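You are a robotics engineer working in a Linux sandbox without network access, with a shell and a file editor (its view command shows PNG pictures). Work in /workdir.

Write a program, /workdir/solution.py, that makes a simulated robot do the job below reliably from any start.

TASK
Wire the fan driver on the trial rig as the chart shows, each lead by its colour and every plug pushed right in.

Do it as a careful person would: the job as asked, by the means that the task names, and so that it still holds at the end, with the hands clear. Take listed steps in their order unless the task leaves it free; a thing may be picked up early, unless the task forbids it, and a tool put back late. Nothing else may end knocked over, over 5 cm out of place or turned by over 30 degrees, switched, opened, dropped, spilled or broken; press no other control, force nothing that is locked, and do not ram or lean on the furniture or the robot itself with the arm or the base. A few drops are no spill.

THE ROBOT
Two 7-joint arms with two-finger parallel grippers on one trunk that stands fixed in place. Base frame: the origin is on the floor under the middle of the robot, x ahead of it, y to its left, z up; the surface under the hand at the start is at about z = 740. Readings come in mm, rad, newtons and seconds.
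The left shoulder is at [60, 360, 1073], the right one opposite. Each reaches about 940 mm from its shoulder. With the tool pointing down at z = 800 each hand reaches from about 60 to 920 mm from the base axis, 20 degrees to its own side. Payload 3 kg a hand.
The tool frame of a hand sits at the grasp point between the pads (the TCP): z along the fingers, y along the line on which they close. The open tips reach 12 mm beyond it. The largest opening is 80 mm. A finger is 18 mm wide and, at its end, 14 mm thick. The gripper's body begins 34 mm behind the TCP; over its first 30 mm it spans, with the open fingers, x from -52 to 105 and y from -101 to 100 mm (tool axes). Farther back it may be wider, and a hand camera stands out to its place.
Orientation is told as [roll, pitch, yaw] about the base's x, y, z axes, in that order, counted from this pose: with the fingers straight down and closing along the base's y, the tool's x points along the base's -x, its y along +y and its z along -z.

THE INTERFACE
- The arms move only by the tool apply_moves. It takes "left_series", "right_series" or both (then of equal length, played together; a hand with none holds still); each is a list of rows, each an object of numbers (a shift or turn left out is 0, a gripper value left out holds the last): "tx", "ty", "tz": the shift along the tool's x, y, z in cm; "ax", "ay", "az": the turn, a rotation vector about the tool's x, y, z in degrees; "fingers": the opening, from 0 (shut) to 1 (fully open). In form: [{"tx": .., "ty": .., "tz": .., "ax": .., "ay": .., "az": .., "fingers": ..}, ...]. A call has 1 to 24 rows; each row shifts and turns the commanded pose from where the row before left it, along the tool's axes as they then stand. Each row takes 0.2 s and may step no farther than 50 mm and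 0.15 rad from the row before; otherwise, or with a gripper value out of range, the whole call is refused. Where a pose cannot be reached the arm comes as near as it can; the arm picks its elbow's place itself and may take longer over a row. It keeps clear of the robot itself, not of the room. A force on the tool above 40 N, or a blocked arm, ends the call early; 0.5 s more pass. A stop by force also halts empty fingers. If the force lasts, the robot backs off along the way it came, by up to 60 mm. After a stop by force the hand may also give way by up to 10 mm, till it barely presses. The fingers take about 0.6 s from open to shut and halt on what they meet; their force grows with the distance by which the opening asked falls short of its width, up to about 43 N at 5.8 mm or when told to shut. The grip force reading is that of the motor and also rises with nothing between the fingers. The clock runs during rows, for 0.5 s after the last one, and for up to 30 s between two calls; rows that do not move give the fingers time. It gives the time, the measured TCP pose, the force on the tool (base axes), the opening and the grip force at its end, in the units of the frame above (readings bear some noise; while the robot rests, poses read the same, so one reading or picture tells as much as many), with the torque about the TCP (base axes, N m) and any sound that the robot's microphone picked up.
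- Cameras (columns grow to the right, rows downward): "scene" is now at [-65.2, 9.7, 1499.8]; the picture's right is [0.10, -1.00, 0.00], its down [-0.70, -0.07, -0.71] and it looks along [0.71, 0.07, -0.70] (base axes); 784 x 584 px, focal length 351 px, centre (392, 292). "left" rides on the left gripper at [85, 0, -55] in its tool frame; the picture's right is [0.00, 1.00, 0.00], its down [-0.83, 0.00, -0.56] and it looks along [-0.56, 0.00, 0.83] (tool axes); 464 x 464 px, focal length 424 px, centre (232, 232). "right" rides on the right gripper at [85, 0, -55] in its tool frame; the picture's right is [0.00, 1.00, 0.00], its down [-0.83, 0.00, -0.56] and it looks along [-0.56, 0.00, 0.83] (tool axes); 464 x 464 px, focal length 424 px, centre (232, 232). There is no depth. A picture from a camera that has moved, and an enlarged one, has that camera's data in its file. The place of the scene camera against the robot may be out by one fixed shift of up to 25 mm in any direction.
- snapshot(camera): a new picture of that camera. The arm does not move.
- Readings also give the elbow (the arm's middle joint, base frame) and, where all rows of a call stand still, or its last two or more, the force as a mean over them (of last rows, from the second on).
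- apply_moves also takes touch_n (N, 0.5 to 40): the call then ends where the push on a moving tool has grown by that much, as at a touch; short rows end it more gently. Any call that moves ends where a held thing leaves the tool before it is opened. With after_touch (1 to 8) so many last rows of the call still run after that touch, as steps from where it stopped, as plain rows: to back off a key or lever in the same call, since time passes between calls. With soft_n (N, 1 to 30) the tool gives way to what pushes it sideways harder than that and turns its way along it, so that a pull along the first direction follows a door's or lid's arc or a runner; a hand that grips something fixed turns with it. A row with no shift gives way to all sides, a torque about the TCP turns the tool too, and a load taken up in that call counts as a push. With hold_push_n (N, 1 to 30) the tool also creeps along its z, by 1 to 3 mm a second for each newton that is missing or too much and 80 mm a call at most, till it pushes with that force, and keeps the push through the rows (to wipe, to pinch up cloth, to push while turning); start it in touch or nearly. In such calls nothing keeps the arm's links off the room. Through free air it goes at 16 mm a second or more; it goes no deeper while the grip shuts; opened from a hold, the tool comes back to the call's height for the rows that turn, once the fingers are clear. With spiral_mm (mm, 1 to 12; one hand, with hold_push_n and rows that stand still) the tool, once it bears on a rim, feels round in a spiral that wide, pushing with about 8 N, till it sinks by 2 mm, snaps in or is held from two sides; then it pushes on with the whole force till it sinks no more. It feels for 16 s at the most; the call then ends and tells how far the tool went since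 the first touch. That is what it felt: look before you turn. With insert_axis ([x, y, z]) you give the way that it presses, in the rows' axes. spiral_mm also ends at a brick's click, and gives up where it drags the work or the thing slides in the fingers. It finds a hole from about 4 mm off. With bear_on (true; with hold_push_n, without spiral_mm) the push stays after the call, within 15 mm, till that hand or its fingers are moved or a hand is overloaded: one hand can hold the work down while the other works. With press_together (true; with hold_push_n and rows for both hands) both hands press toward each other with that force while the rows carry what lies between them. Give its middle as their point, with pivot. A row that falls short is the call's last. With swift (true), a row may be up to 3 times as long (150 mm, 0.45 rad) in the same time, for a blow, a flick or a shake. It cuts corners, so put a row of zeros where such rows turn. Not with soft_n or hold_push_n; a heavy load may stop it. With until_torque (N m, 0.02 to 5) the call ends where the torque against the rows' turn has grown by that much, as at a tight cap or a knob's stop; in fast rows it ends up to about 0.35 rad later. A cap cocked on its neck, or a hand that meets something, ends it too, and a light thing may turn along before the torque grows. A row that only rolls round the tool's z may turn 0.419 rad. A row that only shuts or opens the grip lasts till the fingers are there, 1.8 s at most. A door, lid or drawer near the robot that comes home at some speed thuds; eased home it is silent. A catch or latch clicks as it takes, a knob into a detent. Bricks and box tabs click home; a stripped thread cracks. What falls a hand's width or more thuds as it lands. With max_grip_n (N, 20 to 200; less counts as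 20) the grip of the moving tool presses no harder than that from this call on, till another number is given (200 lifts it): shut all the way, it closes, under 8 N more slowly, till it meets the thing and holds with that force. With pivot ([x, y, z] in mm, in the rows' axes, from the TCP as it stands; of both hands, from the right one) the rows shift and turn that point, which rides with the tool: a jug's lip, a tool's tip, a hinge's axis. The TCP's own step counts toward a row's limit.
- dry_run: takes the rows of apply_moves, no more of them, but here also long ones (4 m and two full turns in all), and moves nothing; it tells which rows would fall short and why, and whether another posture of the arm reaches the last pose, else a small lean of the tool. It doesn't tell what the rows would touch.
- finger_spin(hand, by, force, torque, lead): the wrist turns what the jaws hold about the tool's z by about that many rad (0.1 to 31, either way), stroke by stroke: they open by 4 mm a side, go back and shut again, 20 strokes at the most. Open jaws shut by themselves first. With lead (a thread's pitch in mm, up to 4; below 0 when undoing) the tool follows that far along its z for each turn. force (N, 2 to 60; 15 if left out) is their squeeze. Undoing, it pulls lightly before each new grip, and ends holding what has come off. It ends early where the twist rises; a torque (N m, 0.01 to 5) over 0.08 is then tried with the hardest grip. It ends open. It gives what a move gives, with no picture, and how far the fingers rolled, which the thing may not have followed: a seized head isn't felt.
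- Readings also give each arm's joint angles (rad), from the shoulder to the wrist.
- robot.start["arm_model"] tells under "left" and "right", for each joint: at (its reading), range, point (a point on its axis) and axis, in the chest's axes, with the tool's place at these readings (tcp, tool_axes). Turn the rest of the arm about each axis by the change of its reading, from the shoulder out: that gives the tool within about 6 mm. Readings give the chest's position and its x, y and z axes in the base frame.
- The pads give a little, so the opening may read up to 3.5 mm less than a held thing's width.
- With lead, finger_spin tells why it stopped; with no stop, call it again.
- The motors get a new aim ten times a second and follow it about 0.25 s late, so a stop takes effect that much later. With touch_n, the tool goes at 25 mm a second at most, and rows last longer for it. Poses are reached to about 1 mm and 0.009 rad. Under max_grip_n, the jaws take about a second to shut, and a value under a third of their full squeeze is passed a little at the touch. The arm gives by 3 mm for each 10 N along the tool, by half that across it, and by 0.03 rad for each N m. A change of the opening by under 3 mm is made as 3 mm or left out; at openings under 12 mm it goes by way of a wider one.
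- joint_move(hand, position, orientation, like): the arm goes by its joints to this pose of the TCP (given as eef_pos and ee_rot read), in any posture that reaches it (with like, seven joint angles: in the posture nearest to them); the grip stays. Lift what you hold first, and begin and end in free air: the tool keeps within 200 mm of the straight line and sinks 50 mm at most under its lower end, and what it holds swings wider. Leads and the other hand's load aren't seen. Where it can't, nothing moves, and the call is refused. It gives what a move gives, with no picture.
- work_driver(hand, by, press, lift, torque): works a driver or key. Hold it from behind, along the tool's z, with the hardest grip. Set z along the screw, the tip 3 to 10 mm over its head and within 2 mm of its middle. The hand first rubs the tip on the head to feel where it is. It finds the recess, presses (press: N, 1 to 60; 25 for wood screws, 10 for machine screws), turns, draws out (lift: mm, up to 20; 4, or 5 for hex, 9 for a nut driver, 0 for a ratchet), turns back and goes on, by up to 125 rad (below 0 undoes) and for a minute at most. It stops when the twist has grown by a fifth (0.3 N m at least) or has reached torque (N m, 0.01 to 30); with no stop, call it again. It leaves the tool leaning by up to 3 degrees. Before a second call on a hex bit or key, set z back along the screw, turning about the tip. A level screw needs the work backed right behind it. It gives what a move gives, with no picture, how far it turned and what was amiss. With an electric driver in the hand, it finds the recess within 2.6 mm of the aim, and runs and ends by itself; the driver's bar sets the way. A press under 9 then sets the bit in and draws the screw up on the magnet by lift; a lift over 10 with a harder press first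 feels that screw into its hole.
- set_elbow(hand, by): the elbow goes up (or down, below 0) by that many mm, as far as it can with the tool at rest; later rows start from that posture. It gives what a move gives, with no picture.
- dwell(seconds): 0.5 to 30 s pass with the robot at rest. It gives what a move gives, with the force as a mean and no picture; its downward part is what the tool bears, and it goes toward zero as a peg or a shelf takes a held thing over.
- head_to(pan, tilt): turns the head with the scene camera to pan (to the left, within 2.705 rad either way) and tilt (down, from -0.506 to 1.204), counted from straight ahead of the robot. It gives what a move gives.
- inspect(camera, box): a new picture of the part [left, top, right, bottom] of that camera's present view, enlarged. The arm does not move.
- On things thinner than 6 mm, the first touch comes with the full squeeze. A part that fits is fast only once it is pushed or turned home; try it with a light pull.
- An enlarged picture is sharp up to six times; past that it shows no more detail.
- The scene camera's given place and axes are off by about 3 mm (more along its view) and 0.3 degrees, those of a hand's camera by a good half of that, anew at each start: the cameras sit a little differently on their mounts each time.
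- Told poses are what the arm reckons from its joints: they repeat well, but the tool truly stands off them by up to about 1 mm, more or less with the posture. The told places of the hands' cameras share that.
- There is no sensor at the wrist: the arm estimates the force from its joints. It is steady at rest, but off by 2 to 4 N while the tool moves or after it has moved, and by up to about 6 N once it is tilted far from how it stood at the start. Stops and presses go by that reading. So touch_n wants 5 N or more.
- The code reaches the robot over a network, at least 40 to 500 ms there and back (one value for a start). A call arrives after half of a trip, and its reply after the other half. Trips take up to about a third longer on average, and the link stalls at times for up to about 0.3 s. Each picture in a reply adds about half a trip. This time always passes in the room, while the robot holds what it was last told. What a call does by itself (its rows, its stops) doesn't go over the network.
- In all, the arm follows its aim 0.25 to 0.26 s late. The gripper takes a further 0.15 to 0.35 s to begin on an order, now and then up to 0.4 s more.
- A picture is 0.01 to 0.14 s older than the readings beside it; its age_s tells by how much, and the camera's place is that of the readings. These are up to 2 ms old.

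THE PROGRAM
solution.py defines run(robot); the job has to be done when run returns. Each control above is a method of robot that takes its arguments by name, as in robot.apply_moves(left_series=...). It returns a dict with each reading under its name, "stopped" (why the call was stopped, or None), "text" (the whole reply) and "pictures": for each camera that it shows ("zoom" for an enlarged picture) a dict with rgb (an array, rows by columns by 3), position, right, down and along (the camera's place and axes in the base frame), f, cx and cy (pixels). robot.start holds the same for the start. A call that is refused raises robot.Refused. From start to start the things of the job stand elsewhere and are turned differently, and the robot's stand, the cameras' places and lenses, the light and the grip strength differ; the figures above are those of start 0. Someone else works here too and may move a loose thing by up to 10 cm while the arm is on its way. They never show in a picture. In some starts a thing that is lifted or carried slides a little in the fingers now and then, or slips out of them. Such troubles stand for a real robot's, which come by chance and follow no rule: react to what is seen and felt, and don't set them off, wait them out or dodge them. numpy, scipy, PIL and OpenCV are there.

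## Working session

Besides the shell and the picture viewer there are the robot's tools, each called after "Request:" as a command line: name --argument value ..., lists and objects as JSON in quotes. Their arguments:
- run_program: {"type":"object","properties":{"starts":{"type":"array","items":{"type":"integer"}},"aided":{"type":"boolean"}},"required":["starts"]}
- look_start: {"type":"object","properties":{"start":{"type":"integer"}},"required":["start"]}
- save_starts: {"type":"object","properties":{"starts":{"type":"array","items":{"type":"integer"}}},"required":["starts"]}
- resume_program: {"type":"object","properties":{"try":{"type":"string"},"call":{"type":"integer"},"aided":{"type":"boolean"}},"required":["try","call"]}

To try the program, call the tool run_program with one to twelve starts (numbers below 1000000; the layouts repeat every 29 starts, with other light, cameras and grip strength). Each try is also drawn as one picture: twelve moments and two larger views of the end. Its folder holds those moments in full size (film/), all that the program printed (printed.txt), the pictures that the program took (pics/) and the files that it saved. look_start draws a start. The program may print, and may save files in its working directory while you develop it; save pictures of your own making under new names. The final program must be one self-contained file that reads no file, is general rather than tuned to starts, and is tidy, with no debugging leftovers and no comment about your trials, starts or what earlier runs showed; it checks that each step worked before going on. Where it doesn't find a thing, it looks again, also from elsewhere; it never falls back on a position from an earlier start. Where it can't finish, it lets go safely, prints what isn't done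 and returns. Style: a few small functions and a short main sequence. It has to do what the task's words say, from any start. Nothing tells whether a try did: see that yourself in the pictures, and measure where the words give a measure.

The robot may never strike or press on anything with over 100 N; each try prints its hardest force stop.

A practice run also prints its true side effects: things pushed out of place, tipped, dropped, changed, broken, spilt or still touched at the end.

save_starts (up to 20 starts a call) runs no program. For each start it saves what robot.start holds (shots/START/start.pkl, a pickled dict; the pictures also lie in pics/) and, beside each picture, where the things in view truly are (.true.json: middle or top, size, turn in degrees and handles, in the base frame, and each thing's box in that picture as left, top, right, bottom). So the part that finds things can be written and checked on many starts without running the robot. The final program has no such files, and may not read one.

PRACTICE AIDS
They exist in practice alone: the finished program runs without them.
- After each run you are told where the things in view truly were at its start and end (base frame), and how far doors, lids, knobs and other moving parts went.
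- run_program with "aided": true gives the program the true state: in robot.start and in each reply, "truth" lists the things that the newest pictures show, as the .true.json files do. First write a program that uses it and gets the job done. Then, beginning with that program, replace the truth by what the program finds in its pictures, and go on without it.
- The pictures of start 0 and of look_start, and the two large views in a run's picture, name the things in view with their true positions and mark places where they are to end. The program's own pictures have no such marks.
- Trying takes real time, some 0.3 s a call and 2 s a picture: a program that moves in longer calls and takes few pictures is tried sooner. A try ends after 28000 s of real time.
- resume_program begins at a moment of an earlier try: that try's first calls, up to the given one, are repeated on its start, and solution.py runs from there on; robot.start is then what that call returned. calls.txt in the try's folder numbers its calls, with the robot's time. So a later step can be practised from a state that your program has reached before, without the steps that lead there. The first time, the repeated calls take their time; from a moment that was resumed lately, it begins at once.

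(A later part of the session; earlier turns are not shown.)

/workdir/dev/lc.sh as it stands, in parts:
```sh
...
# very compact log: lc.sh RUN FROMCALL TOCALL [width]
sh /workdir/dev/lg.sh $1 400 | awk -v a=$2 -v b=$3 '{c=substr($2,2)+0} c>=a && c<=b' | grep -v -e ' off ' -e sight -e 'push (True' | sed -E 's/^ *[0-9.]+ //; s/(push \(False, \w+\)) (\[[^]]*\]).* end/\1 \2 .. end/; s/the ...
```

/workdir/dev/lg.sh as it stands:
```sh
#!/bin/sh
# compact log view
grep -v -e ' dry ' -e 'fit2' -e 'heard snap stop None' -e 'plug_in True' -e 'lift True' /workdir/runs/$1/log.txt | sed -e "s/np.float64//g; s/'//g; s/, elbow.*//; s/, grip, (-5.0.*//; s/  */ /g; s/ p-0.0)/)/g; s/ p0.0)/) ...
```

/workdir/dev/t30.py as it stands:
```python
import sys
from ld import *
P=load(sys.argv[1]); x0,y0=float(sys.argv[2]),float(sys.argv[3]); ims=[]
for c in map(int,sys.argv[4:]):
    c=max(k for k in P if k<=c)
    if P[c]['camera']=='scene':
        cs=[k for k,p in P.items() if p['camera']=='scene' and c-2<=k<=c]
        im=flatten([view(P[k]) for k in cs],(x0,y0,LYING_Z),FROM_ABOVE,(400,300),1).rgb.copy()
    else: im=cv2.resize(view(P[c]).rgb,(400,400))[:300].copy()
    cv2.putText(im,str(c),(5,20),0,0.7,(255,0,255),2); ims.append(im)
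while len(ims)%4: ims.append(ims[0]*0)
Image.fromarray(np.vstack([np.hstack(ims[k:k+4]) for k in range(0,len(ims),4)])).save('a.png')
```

Request:
run_program --starts '[32,34,30,35,40,41,42,43,45,47,52,53]' --aided true

```text
start 32: the program ran to its end; ended at 787 s after 535 calls; force stops 1, the hardest at 40 N; side effects: none; picture: runs/024_start32/film.png
truly, at the start (base frame, mm): red lead middle [609.0, -108.0, 743.0]; red plug middle [508.0, 107.0, 747.0], turned 40.0 degrees; red plug middle [613.0, -360.0, 747.0], turned 176.0 degrees; blue lead middle [549.0, 67.0, 744.0]; blue plug middle [543.0, 284.0, 747.0], turned 1.0 degrees; blue plug middle [536.0, -148.0, 747.0], turned 176.0 degrees; green lead middle [643.0, 107.0, 743.0]; green plug middle [647.0, 359.0, 747.0], turned 178.0 degrees; green plug middle [639.0, -144.0, 747.0], turned -1.0 degrees; yellow lead middle [498.0, 69.0, 743.0]; yellow plug middle [580.0, 351.0, 747.0], turned -18.0 degrees; yellow plug middle [475.0, -225.0, 747.0], turned 168.0 degrees
truly, at the end (base frame, mm): red lead middle [623.0, 133.0, 756.0]; red plug middle [696.0, 305.0, 774.0], turned -90.0 degrees; red plug middle [696.0, 27.0, 775.0], turned 42.0 degrees; blue lead middle [590.0, -91.0, 755.0]; blue plug middle [696.0, -27.0, 774.0], turned -89.0 degrees; blue plug middle [696.0, -190.0, 774.0], turned -90.0 degrees; green lead middle [582.0, 51.0, 752.0]; green plug middle [696.0, 185.0, 774.0], turned 85.0 degrees; green plug middle [696.0, -81.0, 774.0], turned 93.0 degrees; yellow lead middle [583.0, -129.0, 749.0]; yellow plug middle [693.0, 48.0, 747.0], turned -29.0 degrees; yellow plug middle [696.0, -310.0, 774.0], turned -107.0 degrees
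Not done: the yellow plug is not home in socket 3 from the left.
jobs 17 laid 7 takefail 3 press 0 noclick 0 pins 0 pulls 0 closefail 0 infail 2 stops 4 clock 786 real 1148

start 34: the program ran to its end; ended at 628 s after 411 calls; force stops 0; side effects: none; picture: runs/024_start34/film.png
truly, at the start (base frame, mm): red lead middle [686.0, 110.0, 743.0]; red plug middle [642.0, 362.0, 747.0], turned -170.0 degrees; red plug middle [732.0, -142.0, 747.0], turned 11.0 degrees; blue lead middle [677.0, 59.0, 743.0]; blue plug middle [687.0, 275.0, 747.0], turned 175.0 degrees; blue plug middle [667.0, -157.0, 747.0], turned 1.0 degrees; green lead middle [519.0, 53.0, 743.0]; green plug middle [487.0, 302.0, 747.0], turned -173.0 degrees; green plug middle [555.0, -194.0, 747.0], turned 6.0 degrees; yellow lead middle [547.0, -46.0, 743.0]; yellow plug middle [598.0, 250.0, 747.0], turned -10.0 degrees; yellow plug middle [487.0, -341.0, 747.0], turned 169.0 degrees
truly, at the end (base frame, mm): red lead middle [632.0, 257.0, 756.0]; red plug middle [746.0, 405.0, 774.0], turned 90.0 degrees; red plug middle [746.0, 127.0, 774.0], turned 90.0 degrees; blue lead middle [640.0, 2.0, 756.0]; blue plug middle [746.0, 73.0, 774.0], turned 88.0 degrees; blue plug middle [746.0, -90.0, 774.0], turned -92.0 degrees; green lead middle [632.0, 148.0, 754.0]; green plug middle [746.0, 285.0, 774.0], turned 83.0 degrees; green plug middle [746.0, 19.0, 774.0], turned 95.0 degrees; yellow lead middle [622.0, -16.0, 754.0]; yellow plug middle [746.0, 181.0, 774.0], turned -87.0 degrees; yellow plug middle [746.0, -210.0, 774.0], turned -93.0 degrees
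jobs 13 laid 3 takefail 1 press 0 noclick 0 pins 0 pulls 0 closefail 0 infail 0 stops 2 clock 626 real 815

start 30: the program ran to its end; ended at 443 s after 370 calls; force stops 0; side effects: none; picture: runs/024_start30/film.png
truly, at the start (base frame, mm): red lead middle [639.0, 73.0, 743.0]; red plug middle [639.0, 329.0, 747.0], turned 180.0 degrees; red plug middle [640.0, -183.0, 747.0], turned 1.0 degrees; blue lead middle [727.0, -136.0, 743.0]; blue plug middle [731.0, 80.0, 747.0], turned 170.0 degrees; blue plug middle [723.0, -353.0, 747.0], turned 4.0 degrees; green lead middle [549.0, 3.0, 743.0]; green plug middle [604.0, 247.0, 747.0], turned 166.0 degrees; green plug middle [488.0, -238.0, 747.0], turned -12.0 degrees; yellow lead middle [524.0, -80.0, 743.0]; yellow plug middle [517.0, 222.0, 747.0], turned 1.0 degrees; yellow plug middle [534.0, -381.0, 747.0], turned -179.0 degrees
truly, at the end (base frame, mm): red lead middle [629.0, 166.0, 753.0]; red plug middle [746.0, 305.0, 774.0], turned -36.0 degrees; red plug middle [746.0, 27.0, 774.0], turned -91.0 degrees; blue lead middle [673.0, -166.0, 748.0]; blue plug middle [746.0, -27.0, 774.0], turned 90.0 degrees; blue plug middle [748.0, -353.0, 747.0], turned -145.0 degrees; green lead middle [632.0, 51.0, 753.0]; green plug middle [746.0, 185.0, 774.0], turned -79.0 degrees; green plug middle [746.0, -81.0, 774.0], turned 152.0 degrees; yellow lead middle [622.0, -117.0, 753.0]; yellow plug middle [746.0, 81.0, 774.0], turned -88.0 degrees; yellow plug middle [746.0, -310.0, 774.0], turned -92.0 degrees
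Not done: the blue plug is not home in socket 7 from the left.
jobs 12 laid 2 takefail 3 press 0 noclick 0 pins 0 pulls 0 closefail 0 infail 0 stops 0 clock 443 real 580

start 35: the program ran to its end; ended at 561 s after 435 calls; force stops 0; side effects: none; picture: runs/024_start35/film.png
truly, at the start (base frame, mm): red lead middle [718.0, 8.0, 743.0]; red plug middle [715.0, 264.0, 747.0], turned -180.0 degrees; red plug middle [726.0, -249.0, 747.0], turned 2.0 degrees; blue lead middle [704.0, -58.0, 743.0]; blue plug middle [727.0, 157.0, 747.0], turned 153.0 degrees; blue plug middle [680.0, -273.0, 747.0], turned 1.0 degrees; green lead middle [624.0, 156.0, 743.0]; green plug middle [656.0, 405.0, 747.0], turned 172.0 degrees; green plug middle [594.0, -93.0, 747.0], turned -7.0 degrees; yellow lead middle [553.0, -64.0, 743.0]; yellow plug middle [487.0, 230.0, 747.0], turned 13.0 degrees; yellow plug middle [617.0, -358.0, 747.0], turned -168.0 degrees
truly, at the end (base frame, mm): red lead middle [670.0, 171.0, 756.0]; red plug middle [746.0, 355.0, 774.0], turned 90.0 degrees; blue lead middle [663.0, -14.0, 755.0]; green lead middle [632.0, 107.0, 751.0]; green plug middle [746.0, 235.0, 773.0], turned 79.0 degrees; yellow lead middle [623.0, -65.0, 752.0]; yellow plug middle [746.0, -260.0, 774.0], turned -91.0 degrees
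jobs 13 laid 5 takefail 0 press 0 noclick 0 pins 0 pulls 0 closefail 0 infail 0 stops 0 clock 560 real 857

start 40: the program ran to its end; ended at 501 s after 404 calls; force stops 0; side effects: none; picture: runs/024_start40/film.png
truly, at the start (base frame, mm): red lead middle [616.0, 49.0, 743.0]; red plug middle [596.0, 299.0, 747.0], turned -178.0 degrees; red plug middle [632.0, -197.0, 747.0], turned -17.0 degrees; blue lead middle [618.0, -33.0, 743.0]; blue plug middle [663.0, 173.0, 747.0], turned -173.0 degrees; blue plug middle [566.0, -239.0, 747.0], turned -2.0 degrees; green lead middle [499.0, -33.0, 743.0]; green plug middle [496.0, 218.0, 747.0], turned -170.0 degrees; green plug middle [504.0, -284.0, 747.0], turned 1.0 degrees; yellow lead middle [511.0, -15.0, 743.0]; yellow plug middle [451.0, 276.0, 747.0], turned 3.0 degrees; yellow plug middle [557.0, -309.0, 747.0], turned -169.0 degrees
truly, at the end (base frame, mm): red lead middle [583.0, 209.0, 752.0]; red plug middle [696.0, 355.0, 774.0], turned -86.0 degrees; red plug middle [696.0, 77.0, 774.0], turned -92.0 degrees; blue lead middle [589.0, -51.0, 755.0]; blue plug middle [696.0, 23.0, 774.0], turned 86.0 degrees; blue plug middle [696.0, -140.0, 774.0], turned -93.0 degrees; green lead middle [580.0, 100.0, 755.0]; green plug middle [696.0, 235.0, 774.0], turned 69.0 degrees; green plug middle [696.0, -31.0, 774.0], turned -100.0 degrees; yellow lead middle [572.0, -65.0, 752.0]; yellow plug middle [696.0, 131.0, 774.0], turned -88.0 degrees; yellow plug middle [696.0, -260.0, 774.0], turned -92.0 degrees
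jobs 12 laid 4 takefail 0 press 0 noclick 0 pins 0 pulls 0 closefail 0 infail 0 stops 0 clock 500 real 691

start 41: the program ran to its end; ended at 944 s after 709 calls; force stops 1, the hardest at 40 N; side effects: none; picture: runs/024_start41/film.png
truly, at the start (base frame, mm): red lead middle [657.0, 122.0, 743.0]; red plug middle [644.0, 378.0, 747.0], turned -177.0 degrees; red plug middle [672.0, -134.0, 747.0], turned 4.0 degrees; blue lead middle [555.0, -83.0, 743.0]; blue plug middle [570.0, 133.0, 747.0], turned 168.0 degrees; blue plug middle [539.0, -298.0, 747.0], turned 1.0 degrees; green lead middle [635.0, -87.0, 743.0]; green plug middle [666.0, 163.0, 748.0], turned -17.0 degrees; green plug middle [605.0, -336.0, 747.0], turned 173.0 degrees; yellow lead middle [515.0, 28.0, 743.0]; yellow plug middle [550.0, 327.0, 747.0], turned -6.0 degrees; yellow plug middle [477.0, -271.0, 747.0], turned 172.0 degrees
truly, at the end (base frame, mm): red lead middle [616.0, 127.0, 767.0]; red plug middle [696.0, 305.0, 774.0], turned 90.0 degrees; blue lead middle [605.0, -67.0, 756.0]; blue plug middle [696.0, -27.0, 774.0], turned -65.0 degrees; blue plug middle [696.0, -190.0, 774.0], turned -94.0 degrees; green lead middle [586.0, 52.0, 758.0]; green plug middle [696.0, 185.0, 774.0], turned -89.0 degrees; yellow lead middle [585.0, -91.0, 751.0]; yellow plug middle [696.0, 81.0, 774.0], turned 91.0 degrees; yellow plug middle [696.0, -310.0, 774.0], turned 100.0 degrees
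jobs 24 laid 15 takefail 1 press 0 noclick 0 pins 0 pulls 0 closefail 0 infail 2 stops 9 clock 943 real 1493

start 42: the program ran to its end; ended at 645 s after 420 calls; force stops 0; side effects: none; picture: runs/024_start42/film.png
truly, at the start (base frame, mm): red lead middle [682.0, 220.0, 743.0]; red plug middle [649.0, 474.0, 747.0], turned -174.0 degrees; red plug middle [718.0, -33.0, 747.0], turned 9.0 degrees; blue lead middle [616.0, 192.0, 744.0]; blue plug middle [495.0, 330.0, 747.0], turned 78.0 degrees; blue plug middle [627.0, -14.0, 747.0], turned 179.0 degrees; green lead middle [545.0, 158.0, 743.0]; green plug middle [562.0, 409.0, 747.0], turned 176.0 degrees; green plug middle [530.0, -92.0, 747.0], turned -3.0 degrees; yellow lead middle [650.0, 178.0, 743.0]; yellow plug middle [603.0, 474.0, 747.0], turned 6.0 degrees; yellow plug middle [683.0, -118.0, 747.0], turned 176.0 degrees
truly, at the end (base frame, mm): red lead middle [672.0, 349.0, 757.0]; red plug middle [746.0, 455.0, 774.0], turned -91.0 degrees; red plug middle [746.0, 177.0, 774.0], turned -131.0 degrees; blue lead middle [645.0, 44.0, 759.0]; blue plug middle [746.0, 123.0, 774.0], turned 89.0 degrees; blue plug middle [746.0, -40.0, 774.0], turned -90.0 degrees; green lead middle [632.0, 199.0, 753.0]; green plug middle [746.0, 335.0, 774.0], turned 53.0 degrees; green plug middle [746.0, 69.0, 774.0], turned 94.0 degrees; yellow lead middle [627.0, 44.0, 752.0]; yellow plug middle [746.0, 231.0, 774.0], turned -84.0 degrees; yellow plug middle [746.0, -160.0, 773.0], turned 91.0 degrees
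jobs 13 laid 4 takefail 0 press 0 noclick 0 pins 1 pulls 0 closefail 0 infail 0 stops 0 clock 644 real 845

start 43: the program ran to its end; ended at 576 s after 404 calls; force stops 0; side effects: none; picture: runs/024_start43/film.png
truly, at the start (base frame, mm): red lead middle [675.0, 95.0, 743.0]; red plug middle [679.0, 352.0, 747.0], turned 179.0 degrees; red plug middle [681.0, -161.0, 747.0], turned 6.0 degrees; blue lead middle [624.0, 6.0, 743.0]; blue plug middle [653.0, 220.0, 747.0], turned 173.0 degrees; blue plug middle [607.0, -210.0, 747.0], turned -6.0 degrees; green lead middle [642.0, -39.0, 743.0]; green plug middle [597.0, 207.0, 747.0], turned 7.0 degrees; green plug middle [692.0, -284.0, 747.0], turned -168.0 degrees; yellow lead middle [539.0, -11.0, 743.0]; yellow plug middle [556.0, 290.0, 747.0], turned -3.0 degrees; yellow plug middle [520.0, -311.0, 747.0], turned 176.0 degrees
truly, at the end (base frame, mm): red lead middle [643.0, 145.0, 754.0]; red plug middle [746.0, 305.0, 774.0], turned 88.0 degrees; red plug middle [746.0, 27.0, 774.0], turned -93.0 degrees; blue lead middle [641.0, -96.0, 752.0]; blue plug middle [746.0, -27.0, 774.0], turned 88.0 degrees; blue plug middle [746.0, -190.0, 774.0], turned -92.0 degrees; green lead middle [632.0, 46.0, 753.0]; green plug middle [746.0, 185.0, 773.0], turned 83.0 degrees; green plug middle [746.0, -81.0, 774.0], turned 99.0 degrees; yellow lead middle [642.0, -98.0, 752.0]; yellow plug middle [746.0, 81.0, 774.0], turned -69.0 degrees; yellow plug middle [746.0, -310.0, 773.0], turned 124.0 degrees
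jobs 12 laid 4 takefail 0 press 0 noclick 0 pins 0 pulls 0 closefail 0 infail 0 stops 0 clock 575 real 790

start 45: the program ran to its end; ended at 538 s after 459 calls; force stops 0; side effects: none; picture: runs/024_start45/film.png
truly, at the start (base frame, mm): red lead middle [676.0, 74.0, 743.0]; red plug middle [688.0, 330.0, 747.0], turned 177.0 degrees; red plug middle [666.0, -182.0, 747.0], turned -2.0 degrees; blue lead middle [625.0, 167.0, 743.0]; blue plug middle [628.0, 381.0, 747.0], turned -4.0 degrees; blue plug middle [617.0, -47.0, 747.0], turned 172.0 degrees; green lead middle [639.0, 298.0, 743.0]; green plug middle [678.0, 542.0, 747.0], turned 170.0 degrees; green plug middle [594.0, 57.0, 747.0], turned 1.0 degrees; yellow lead middle [489.0, 167.0, 743.0]; yellow plug middle [498.0, 468.0, 747.0], turned -1.0 degrees; yellow plug middle [478.0, -134.0, 747.0], turned 177.0 degrees
truly, at the end (base frame, mm): red lead middle [655.0, 281.0, 756.0]; red plug middle [746.0, 455.0, 774.0], turned 91.0 degrees; red plug middle [746.0, 177.0, 774.0], turned -90.0 degrees; blue lead middle [676.0, 98.0, 757.0]; blue plug middle [746.0, 123.0, 774.0], turned -84.0 degrees; blue plug middle [746.0, -40.0, 774.0], turned -91.0 degrees; green lead middle [641.0, 234.0, 753.0]; green plug middle [746.0, 335.0, 774.0], turned -88.0 degrees; green plug middle [746.0, 69.0, 774.0], turned -100.0 degrees; yellow lead middle [623.0, 33.0, 752.0]; yellow plug middle [746.0, 231.0, 774.0], turned -86.0 degrees; yellow plug middle [746.0, -160.0, 774.0], turned -98.0 degrees
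jobs 12 laid 4 takefail 0 press 0 noclick 1 pins 0 pulls 0 closefail 0 infail 0 stops 0 clock 537 real 793

start 47: the program ran to its end; ended at 603 s after 426 calls; force stops 0; side effects: none; picture: runs/024_start47/film.png
truly, at the start (base frame, mm): red lead middle [678.0, 94.0, 743.0]; red plug middle [671.0, 350.0, 747.0], turned -179.0 degrees; red plug middle [687.0, -163.0, 747.0], turned 3.0 degrees; blue lead middle [635.0, -95.0, 744.0]; blue plug middle [692.0, 112.0, 747.0], turned -23.0 degrees; blue plug middle [580.0, -303.0, 747.0], turned -167.0 degrees; green lead middle [609.0, -72.0, 744.0]; green plug middle [590.0, 178.0, 747.0], turned -177.0 degrees; green plug middle [654.0, -317.0, 747.0], turned 9.0 degrees; yellow lead middle [606.0, -97.0, 742.0]; yellow plug middle [632.0, 203.0, 747.0], turned -5.0 degrees; yellow plug middle [579.0, -397.0, 747.0], turned 174.0 degrees
truly, at the end (base frame, mm): red lead middle [658.0, 130.0, 758.0]; red plug middle [746.0, 305.0, 774.0], turned 91.0 degrees; red plug middle [746.0, 27.0, 774.0], turned 89.0 degrees; blue lead middle [650.0, -77.0, 755.0]; blue plug middle [746.0, -27.0, 774.0], turned -88.0 degrees; blue plug middle [746.0, -190.0, 774.0], turned -92.0 degrees; green lead middle [642.0, 29.0, 757.0]; green plug middle [746.0, 185.0, 774.0], turned -87.0 degrees; green plug middle [746.0, -81.0, 774.0], turned 91.0 degrees; yellow lead middle [631.0, -104.0, 751.0]; yellow plug middle [746.0, 81.0, 774.0], turned -81.0 degrees; yellow plug middle [746.0, -310.0, 774.0], turned -91.0 degrees
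jobs 11 laid 3 takefail 0 press 0 noclick 1 pins 0 pulls 0 closefail 0 infail 0 stops 0 clock 601 real 869

start 52: the program ran to its end; ended at 512 s after 415 calls; force stops 0; side effects: none; picture: runs/024_start52/film.png
truly, at the start (base frame, mm): red lead middle [632.0, 106.0, 743.0]; red plug middle [628.0, 350.0, 747.0], turned -17.0 degrees; red plug middle [636.0, -141.0, 747.0], turned 171.0 degrees; blue lead middle [623.0, 88.0, 743.0]; blue plug middle [676.0, 298.0, 747.0], turned 163.0 degrees; blue plug middle [566.0, -120.0, 747.0], turned -3.0 degrees; green lead middle [524.0, 95.0, 743.0]; green plug middle [561.0, 343.0, 747.0], turned 170.0 degrees; green plug middle [529.0, -150.0, 747.0], turned 17.0 degrees; yellow lead middle [475.0, 27.0, 743.0]; yellow plug middle [471.0, 329.0, 747.0], turned 1.0 degrees; yellow plug middle [477.0, -274.0, 747.0], turned -180.0 degrees
truly, at the end (base frame, mm): red lead middle [609.0, 280.0, 759.0]; red plug middle [696.0, 405.0, 774.0], turned 90.0 degrees; red plug middle [696.0, 127.0, 774.0], turned -102.0 degrees; blue lead middle [636.0, 32.0, 756.0]; blue plug middle [696.0, 73.0, 774.0], turned 90.0 degrees; blue plug middle [696.0, -90.0, 774.0], turned -90.0 degrees; green lead middle [583.0, 146.0, 752.0]; green plug middle [696.0, 285.0, 774.0], turned 68.0 degrees; green plug middle [696.0, 19.0, 774.0], turned -91.0 degrees; yellow lead middle [573.0, -12.0, 753.0]; yellow plug middle [696.0, 181.0, 774.0], turned -89.0 degrees; yellow plug middle [696.0, -210.0, 774.0], turned -94.0 degrees
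jobs 12 laid 4 takefail 0 press 0 noclick 0 pins 0 pulls 0 closefail 0 infail 0 stops 0 clock 511 real 725

start 53: the program ran to its end; ended at 747 s after 520 calls; force stops 0; side effects: none; picture: runs/024_start53/film.png
truly, at the start (base frame, mm): red lead middle [621.0, 64.0, 743.0]; red plug middle [624.0, 320.0, 747.0], turned 179.0 degrees; red plug middle [621.0, -192.0, 747.0], turned 0.0 degrees; blue lead middle [669.0, -89.0, 743.0]; blue plug middle [659.0, 126.0, 747.0], turned 174.0 degrees; blue plug middle [678.0, -306.0, 747.0], turned 7.0 degrees; green lead middle [550.0, 176.0, 743.0]; green plug middle [605.0, 421.0, 747.0], turned 167.0 degrees; green plug middle [496.0, -70.0, 747.0], turned -12.0 degrees; yellow lead middle [508.0, 61.0, 743.0]; yellow plug middle [547.0, 360.0, 747.0], turned -7.0 degrees; yellow plug middle [468.0, -237.0, 747.0], turned 172.0 degrees
truly, at the end (base frame, mm): red lead middle [615.0, 185.0, 761.0]; red plug middle [696.0, 355.0, 774.0], turned 94.0 degrees; red plug middle [696.0, 77.0, 774.0], turned 86.0 degrees; blue lead middle [588.0, -60.0, 754.0]; blue plug middle [696.0, 23.0, 774.0], turned -76.0 degrees; blue plug middle [696.0, -140.0, 774.0], turned -91.0 degrees; green lead middle [593.0, 102.0, 755.0]; green plug middle [696.0, 235.0, 773.0], turned -86.0 degrees; green plug middle [696.0, -31.0, 774.0], turned -90.0 degrees; yellow lead middle [597.0, -44.0, 754.0]; yellow plug middle [696.0, 131.0, 774.0], turned 95.0 degrees; yellow plug middle [696.0, -260.0, 774.0], turned 85.0 degrees
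jobs 17 laid 9 takefail 0 press 0 noclick 0 pins 0 pulls 0 closefail 0 infail 0 stops 2 clock 745 real 1144
```

```bash
cd /workdir; f(){ sed -E 's/^ *[0-9.]+ //; s/apply_moves heard None stop stopped in//; s/the force on the tool changed by as much as was asked.*/touch/; s/the force on the tool passed its limit at ([0-9]+ N).*/LIMIT \1/; s/socket, None, //'; }; for s in 30 34; do echo == $s; sh dev/lg.sh 024_start$s 200 | f | grep -B5 -A0 'take False' | grep -v SURVEY; done;  sh dev/lg.sh 024_start30 200 | f | tail -2; echo == 32; sh dev/lg.sh 024_start32 200 | f | awk '{c=substr($1,2)+0} c>=270' | grep -v -e 'push (True' -e ' off ' | cut -c1-130 | sed 's/| in.*//'
```

```text
== 30
c39 laid (-176.2 -69.7 749.7 y85 p-0.2) gap 26.0
c47 JOB (right, blue, (-29.6 -367.6 y-118), END14, room 99)
c50 close (-30.0 -369.3 y-117) true [ -26.8 -367. 747. ] t90
c54 off right [1.3 1.2 2. ] ang 0.1 F [ 0.3 -1.1 2.9]
c55 take False gap 0.0 z 760.8
c63 JOB (right, blue, (-18.2 -364.1 y-111), END22, room 99)
c66 close (-17.6 -365.6 y-111) true [ -14.8 -363. 747. ] t90
c71 take False gap 0.0 z 766.2
--
c309 push (True, True) [-37.3 28.1 782.4] -34.5/1,0,0 -31.5/1,-0,0 -29.2/1,0,0 -26.4/5,-1,1 -24.8/8,-1,3 -22.1/8,0,0 -20.4/13,-1,2* -20.4/22,-4,3 -20.4/0,2,-4 end [-20.4 27.9 781.9]
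c319 JOB (right, blue, (-24.2 -343.7 y-63), END18, room 99)
c322 close (-23.8 -346.6 y-63) true [ -21.9 -343. 747. ] t90
c326 off right [-0.2 1.5 2.7] ang 0.4 F [-2.5 -0.1 6. ]
c327 take False gap 0.0 z 761.1
== 34
c45 JOB (right, red, (-36.0 -230.6 y-56), END18, room 13)
c48 close (-37.7 -231.2 y-56) true [ -36.4 -231. 747. ] t90
c49 off right [2.1 0.9 1.2] ang 0.5 F [ 1.5 -1.7 0.9]
c50 off right [1.7 0.5 2.7] ang 0.4 F [1.5 0.2 4.6]
c52 off right [3.1 0.5 5.1] ang 0.6 F [ 2.4 -0.4 9.5]
c53 take False gap 0.0 z 760.0
c370 SURVEY b(-13 -350 y-55) | in 0:-0.3,0.6 1:-0.6,0.1 2:-0.2,-0.5 3:-0.1,-0.3 4:-0.1,-0.1 5:-0.4,-0.0 7:-0.5,0.5
c370 JOB None
== 32
c270 close (-139.9 -144.0 y-70) true [-140.4 -143.3 748. ] t88
c275 take True gap 12.7 z 757.1
c294 sight None
c294 plug_in False
c298 laid (-190.3 22.0 751.4 y-85 p0.1) gap 12.7
c305 SURVEY r(-240 -14 y126) y(-17 -26 y63) g(-190 19 y-53) b(-173 -269 y-97) 
c308 JOB (right, blue, (-172.6 -269.0 y-97), socket, 6, insert, room 9)
c311 close (-173.0 -268.7 y-98) true [-173.4 -268.3 747. ] t90
c316 take True gap 12.7 z 756.1
c329 sight [ 1.3 -0.9 -0.3]
c329 held (0.0 0.1 -0.0 y0 p-0.5) score 0.95 true [ -51.4 -232.3 830. ] t90 vs [ -51.2 -233. 830.5]
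c349 SURVEY r(-234 -52 y137) y(-14 -25 y74) g(-190 19 y-53) 
c352 JOB (right, green, (-190.1 19.5 y-53), socket, 5, insert, room 45)
c355 close (-190.2 19.6 y-54) true [-190.3 19.7 747. ] t90
c360 take True gap 12.7 z 755.2
c379 sight None
c379 plug_in False
c383 laid (-174.8 21.5 751.2 y-85 p0.4) gap 12.7
c390 SURVEY r(-234 -52 y137) y(-14 -25 y74) g(-174 19 y-49) 
c394 JOB (left, green, (-174.2 19.4 y-49), END0, room 58)
c397 close (-173.7 19.3 y-50) true [-174.3 19.7 747. ] t90
c402 take True gap 26.0 z 762.5
c407 laid (-178.6 36.2 748.2 y-85 p0.3) gap 26.0
c413 SURVEY r(-234 -52 y137) y(-14 -25 y74) g(-175 35 y-48) 
c416 JOB (right, red, (-234.2 -51.7 y137), TOP1, room 30)
c419 close (-235.6 -51.1 y136) true [-235.3 -51.2 747. ] t90
c424 take True gap 12.4 z 756.6
c429 laid (-238.5 40.5 751.2 y85 p-0.2) gap 12.4
c436 SURVEY r(-241 42 y109) y(-10 -25 y77) g(-175 35 y-48) 
c437 JOB (left, red, (-241.1 41.9 y109), socket, 0, insert, room 16)
c440 close (-240.8 43.2 y109) true [-242.3 42.8 747. ] t90
c445 take True gap 12.7 z 754.6
c464 sight [ 1.2 0.8 -0.4]
c464 held (-0.0 -0.5 0.6 y-0 p0.2) score 1.03 true [-52.1 291.7 829. ] t90 vs [-52.3 291. 829. ]
c485 SURVEY y(-30 23 y51) g(-175 35 y-48) 
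c486 JOB (right, green, (-175.2 35.2 y-48), socket, 5, insert, room 30)
c489 close (-175.3 35.2 y-49) true [-175.3 35.7 747. ] t90
c494 take True gap 12.7 z 755.0
c501 sight [ 1.2 -0.6 -0.3]
c501 held (-0.0 -0.0 0.3 y-0 p1.1) score 0.94 true [ -52.3 -108.3 829. ] t90 vs [ -52.1 -108.7 828.3]
c520 SURVEY y(-29 23 y54) 
c523 JOB (left, yellow, (-28.9 22.9 y54), SKEW70, room -8 COVERED)
c526 close (-30.7 22.7 y48) true [-31.3 22.7 747. ] t90
c528 !!  row 14 (left hand): touch
c529 take False gap 5.0 z 757.1
c535 SURVEY y(-15 49 y69) 
c535 JOB None
```

```bash
cd /workdir; f(){ sed -E 's/^ *[0-9.]+ //; s/apply_moves heard None stop stopped in//; s/the force on the tool changed by as much as was asked.*/touch/; s/the force on the tool passed its limit at ([0-9]+ N).*/LIMIT \1/; s/socket, None, //'; }; sh dev/lg.sh 024_start32 200 | f | awk '{c=substr($1,2)+0} c<270' | grep -e JOB -e SURVEY -e 'False' -e '!!' -e laid| cut -c1-120 | sed -E 's/\| in.*//; s/SURVEY.* (y\([^)]*\)) (y\([^)]*\)).*/S \1 \2/'; cd dev; python3 t30.py 024_start32 -120 0 25 150 200 230 268 305 485 520 526 535 280 290
```

```text
c25 S y(-129 351 y72) y(-234 -225 y-101)
c26 JOB (right, green, (-69.6 -143.4 y-89), END0, room -8)
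c39 laid (-139.7 -99.2 749.3 y-85) gap 26.0
c45 S y(-129 351 y72) y(-234 -225 y-102)
c46 JOB (left, green, (-62.4 356.8 y104), END1, room 26)
c59 laid (-199.3 341.9 749.5 y85 p-0.2) gap 26.0
c66 S y(-129 351 y72) y(-234 -225 y-102)
c67 JOB (right, red, (-96.2 -359.2 y-93), END0, room 99)
c80 laid (-140.8 -345.1 749.6 y-85 p-0.2) gap 26.0
c86 S y(-129 351 y72) y(-234 -225 y-101)
c87 JOB (left, blue, (-165.2 283.8 y94), socket, 4, insert, room 1)
c129 S y(-222 -236 y-82) y(-20 -74 y38)
c130 JOB (right, yellow, (-20.0 -74.1 y38), SKEW38, room 19)
c135 !!  row 14 (right hand): touch
c136 !!  row 1 (right hand): LIMIT 40 N
c136 take False gap 3.4 z 760.4
c143 S y(-229 -237 y-82) y(-17 -60 y42)
c144 JOB (right, red, (-141.7 -351.1 y-102), socket, 3, insert, room 73)
c179 S y(-231 -237 y-83) y(-16 -50 y53)
c180 JOB (right, yellow, (-231.0 -237.1 y-83), socket, 7, insert, room 53)
c215 SURVEY r(-240 -14 y128) y(-20 -43 y42) g(-138 -141 y-76) g(-205 353 y81) b(-173 -270 y-96) 
c216 JOB (left, green, (-204.9 352.6 y81), socket, 1, insert, room 99)
c251 SURVEY r(-240 -14 y128) y(-20 -43 y42) g(-138 -144 y-74) b(-173 -270 y-96) 
c252 JOB (right, yellow, (-20.2 -43.4 y42), SKEW54, room -3)
c257 !!  row 13 (right hand): touch
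c257 take False gap 43.7 z 766.3
c264 SURVEY r(-241 -14 y126) y(-17 -26 y63) g(-139 -144 y-72) b(-173 -270 y-96) 
c267 JOB (right, green, (-139.2 -143.6 y-72), socket, 5, insert, room 2)
```

View /workdir/dev/a.png

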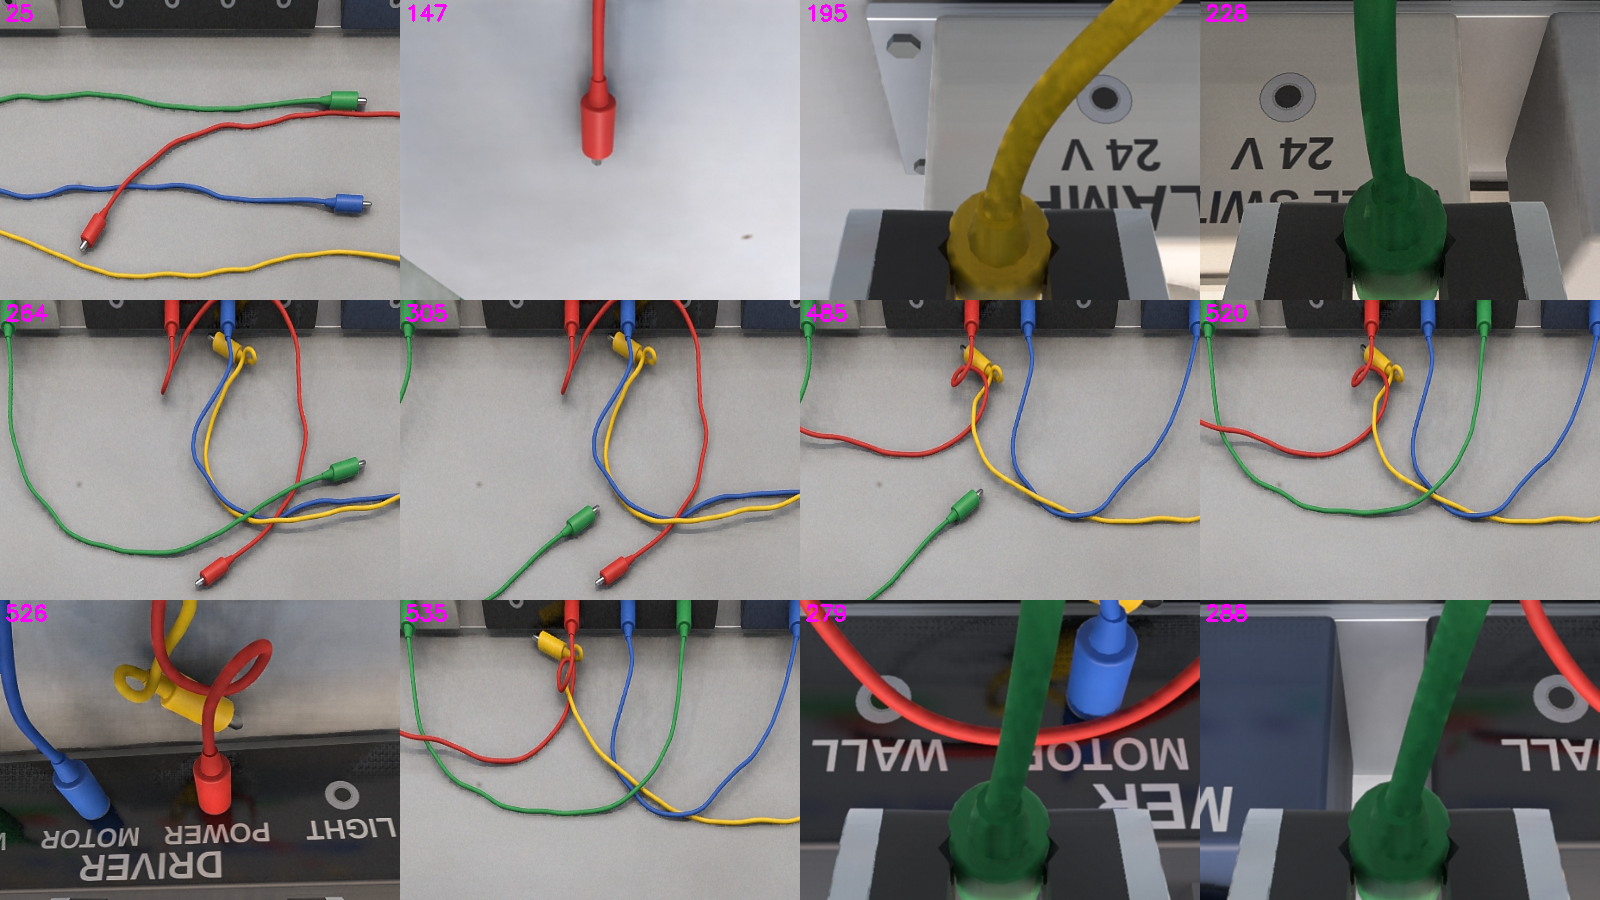

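```bash
cd /workdir; f(){ sed -E 's/^ *[0-9.]+ //; s/apply_moves heard None stop stopped in//; s/the force on the tool changed by as much as was asked.*/touch/; s/the force on the tool passed its limit at ([0-9]+ N).*/LIMIT \1/; s/socket, None, //'; }; sh dev/lg.sh 024_start32 200 | f | awk '{c=substr($1,2)+0} c>=86&&c<=129' | cut -c1-150; echo; sh dev/lg.sh 024_start41 200 | f | grep -e JOB -e 'False' -e 'LIMIT' -e 'laid' -e thud | sed -E 's/JOB \((left|right), /\1 /'| cut -c1-72; cd dev; python3 t30.py 024_start32 -150 230 86 90 100 105 110 129
```

```text
c86 SURVEY r(-142 -350 y-100) r(-196 109 y144) y(-129 351 y72) y(-234 -225 y-101) g(-201 345 y93) g(-139 -121 y-113) b(-173 -148 y-93) b(-165 284 y94)
c87 JOB (left, blue, (-165.2 283.8 y94), socket, 4, insert, room 1)
c90 close (-164.8 285.1 y93) true [-166.1 284.7 747. ] t88
c95 take True gap 13.0 z 755.8
c108 sight [ 1. -0.1 -0.5]
c108 held (0.0 -0.6 0.2 y0 p2.3) score 1.01 true [-54.3 -71.3 831. ] t88 vs [-53.3 -72.1 830.6]
c122 push (True, True) [-35.2 -25.8 780.5] -32.1/1,-0,-1 -29.3/2,1,-0 -26.7/5,1,3 -24.2/6,3,2 -23.1/12,4,5 -20.0/9,1,2* -19.0/12,1,-1 -18.9/21,3,1 -19
c129 SURVEY r(-142 -351 y-102) r(-200 110 y129) y(-222 -236 y-82) y(-20 -74 y38) g(-204 353 y80) g(-137 -138 y-84) b(-180 -145 y-107) | in 4:0.2,0.1

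c26 right red, (-37.2 -134.3 y-87), END0, room 13)
c39 laid (-248.7 31.0 749.4 y-85) gap 26.0
c47 left green, (-40.6 159.6 y64), END5, room -8)
c55 !!  row 1 (left hand): LIMIT 40 N
c60 laid (-212.3 130.2 747.7 y85 p0.1) gap 29.7
c68 right green, (-102.8 -333.0 y-95), END0, room 36)
c81 laid (-140.6 -258.2 749.9 y-85 p0.3) gap 26.0
c89 left red, (-66.9 369.1 y97), END1, room 60)
c102 laid (-189.1 398.9 751.0 y85) gap 26.0
c111 left green, (-50.1 179.4 y44), END21, room 32)
c124 laid (-224.0 194.8 749.1 y85 p0.1) gap 28.1
c133 left red, (-278.0 2.2 y-168), socket, 3, insert, room 35)
c170 left blue, (-141.0 133.3 y85), socket, 4, insert, room 2)
c207 right blue, (-171.8 -300.1 y-99), socket, 6, insert, room 3)
c243 right green, (-139.6 -277.5 y-77), socket, 5, insert, room 48)
c278 right yellow, (-230.9 -271.7 y-96), socket, 7, insert, room 90)
c321 left yellow, (-180.0 178.2 y90), END3, room -7)
c334 laid (-154.5 118.0 748.9 y85) gap 26.0
c341 left yellow, (-152.0 120.1 y83), socket, 2, insert, room 24)
c368 plug_in False
c372 laid (-143.5 104.9 749.4 y84 p0.2) gap 13.0
c382 left yellow, (-143.1 108.1 y65), socket, 2, insert, room 35)
c409 plug_in False
c413 laid (-153.8 92.0 749.9 y85 p0.2) gap 13.0
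c421 left green, (-245.8 218.8 y77), socket, 1, insert, room 70)
c461 left yellow, (-132.5 116.2 y67), TOP1, room -8 COVERED)
c474 laid (-134.0 113.8 749.6 y67 p-0.1) gap 12.7
c483 left yellow, (-131.0 118.9 y70), END1, room -8)
c496 laid (-133.5 116.7 748.9 y70 p0.4) gap 28.0
c504 left red, (-158.4 158.9 y171), END0, room -0)
c517 laid (-202.8 127.8 749.8 y84 p0.6) gap 26.2
c530 left yellow, (-134.1 119.4 y62), END5, room -7)
c538 take False gap 0.0 z 765.4
c547 left yellow, (-121.8 129.5 y71), socket, 2, insert, room 1)
c587 left red, (-216.0 99.8 y163), END1, room 31)
c598 laid (-212.7 85.0 749.4 y85 p-0.1) gap 26.0
c611 left red, (-211.0 91.3 y135), END5, room 17)
c622 laid (-213.9 61.5 749.9 y85 p0.1) gap 26.2
c632 left red, (-219.8 68.7 y140), TOP1, room 24)
c645 laid (-209.3 55.0 748.5 y85 p-0.1) gap 12.7
c655 left red, (-213.2 65.8 y132), END1, room 23)
c666 laid (-200.7 65.7 751.0 y85) gap 26.0
c674 left red, (-210.6 74.0 y123), socket, 0, insert, room 21)
c709 JOB None
```

View /workdir/dev/a.png

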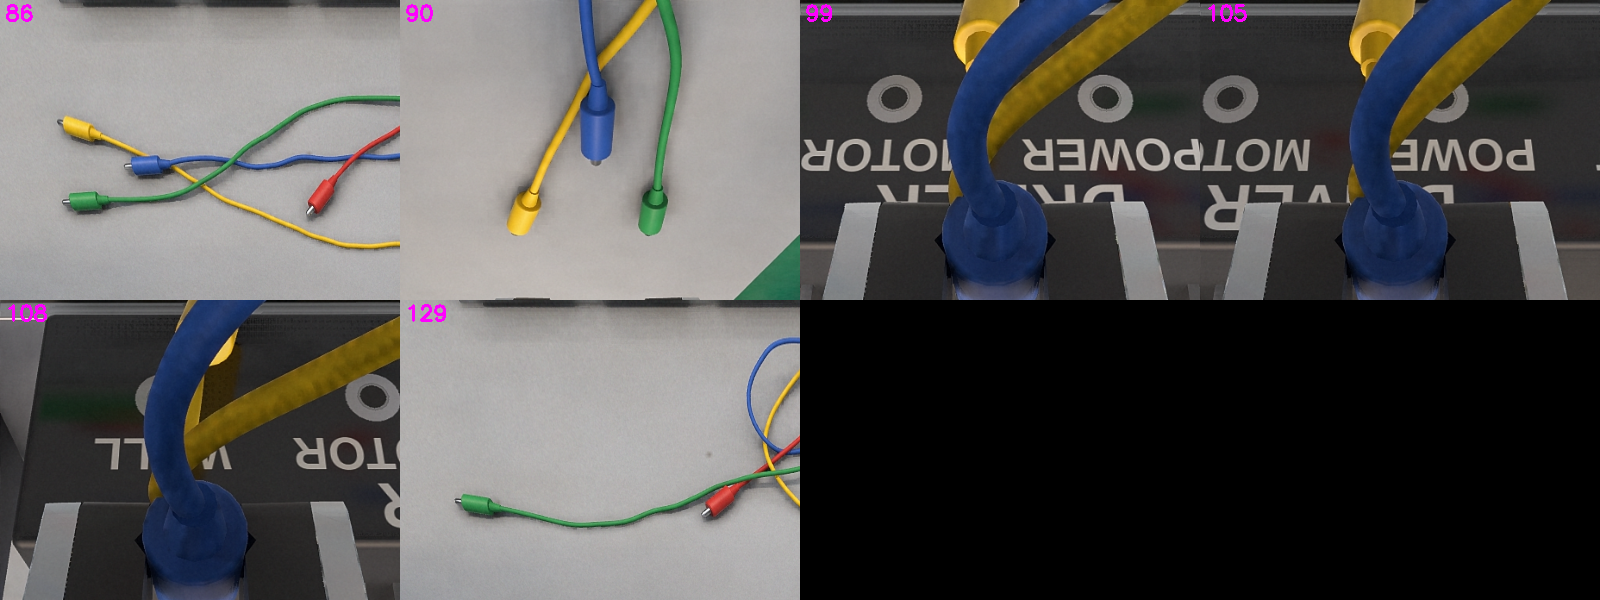

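```bash
cd /workdir; sh dev/lg.sh 024_start41 200 | sed -E 's/^ *[0-9.]+ //' | awk '{c=substr($1,2)+0} (c>=341&&c<=413)||(c>=461&&c<=474)' | grep -e sight -e held -e '!!' | cut -c1-130; cd dev; python3 t30.py 024_start41 -130 120 340 353 356 359 362 365 368 460 46 50 66 546
```

```text
c368 sight None
c409 sight None
c472 !! apply_moves heard None stop stopped in row 5 (left hand): the force on the tool changed by as much as was asked; the comma
```

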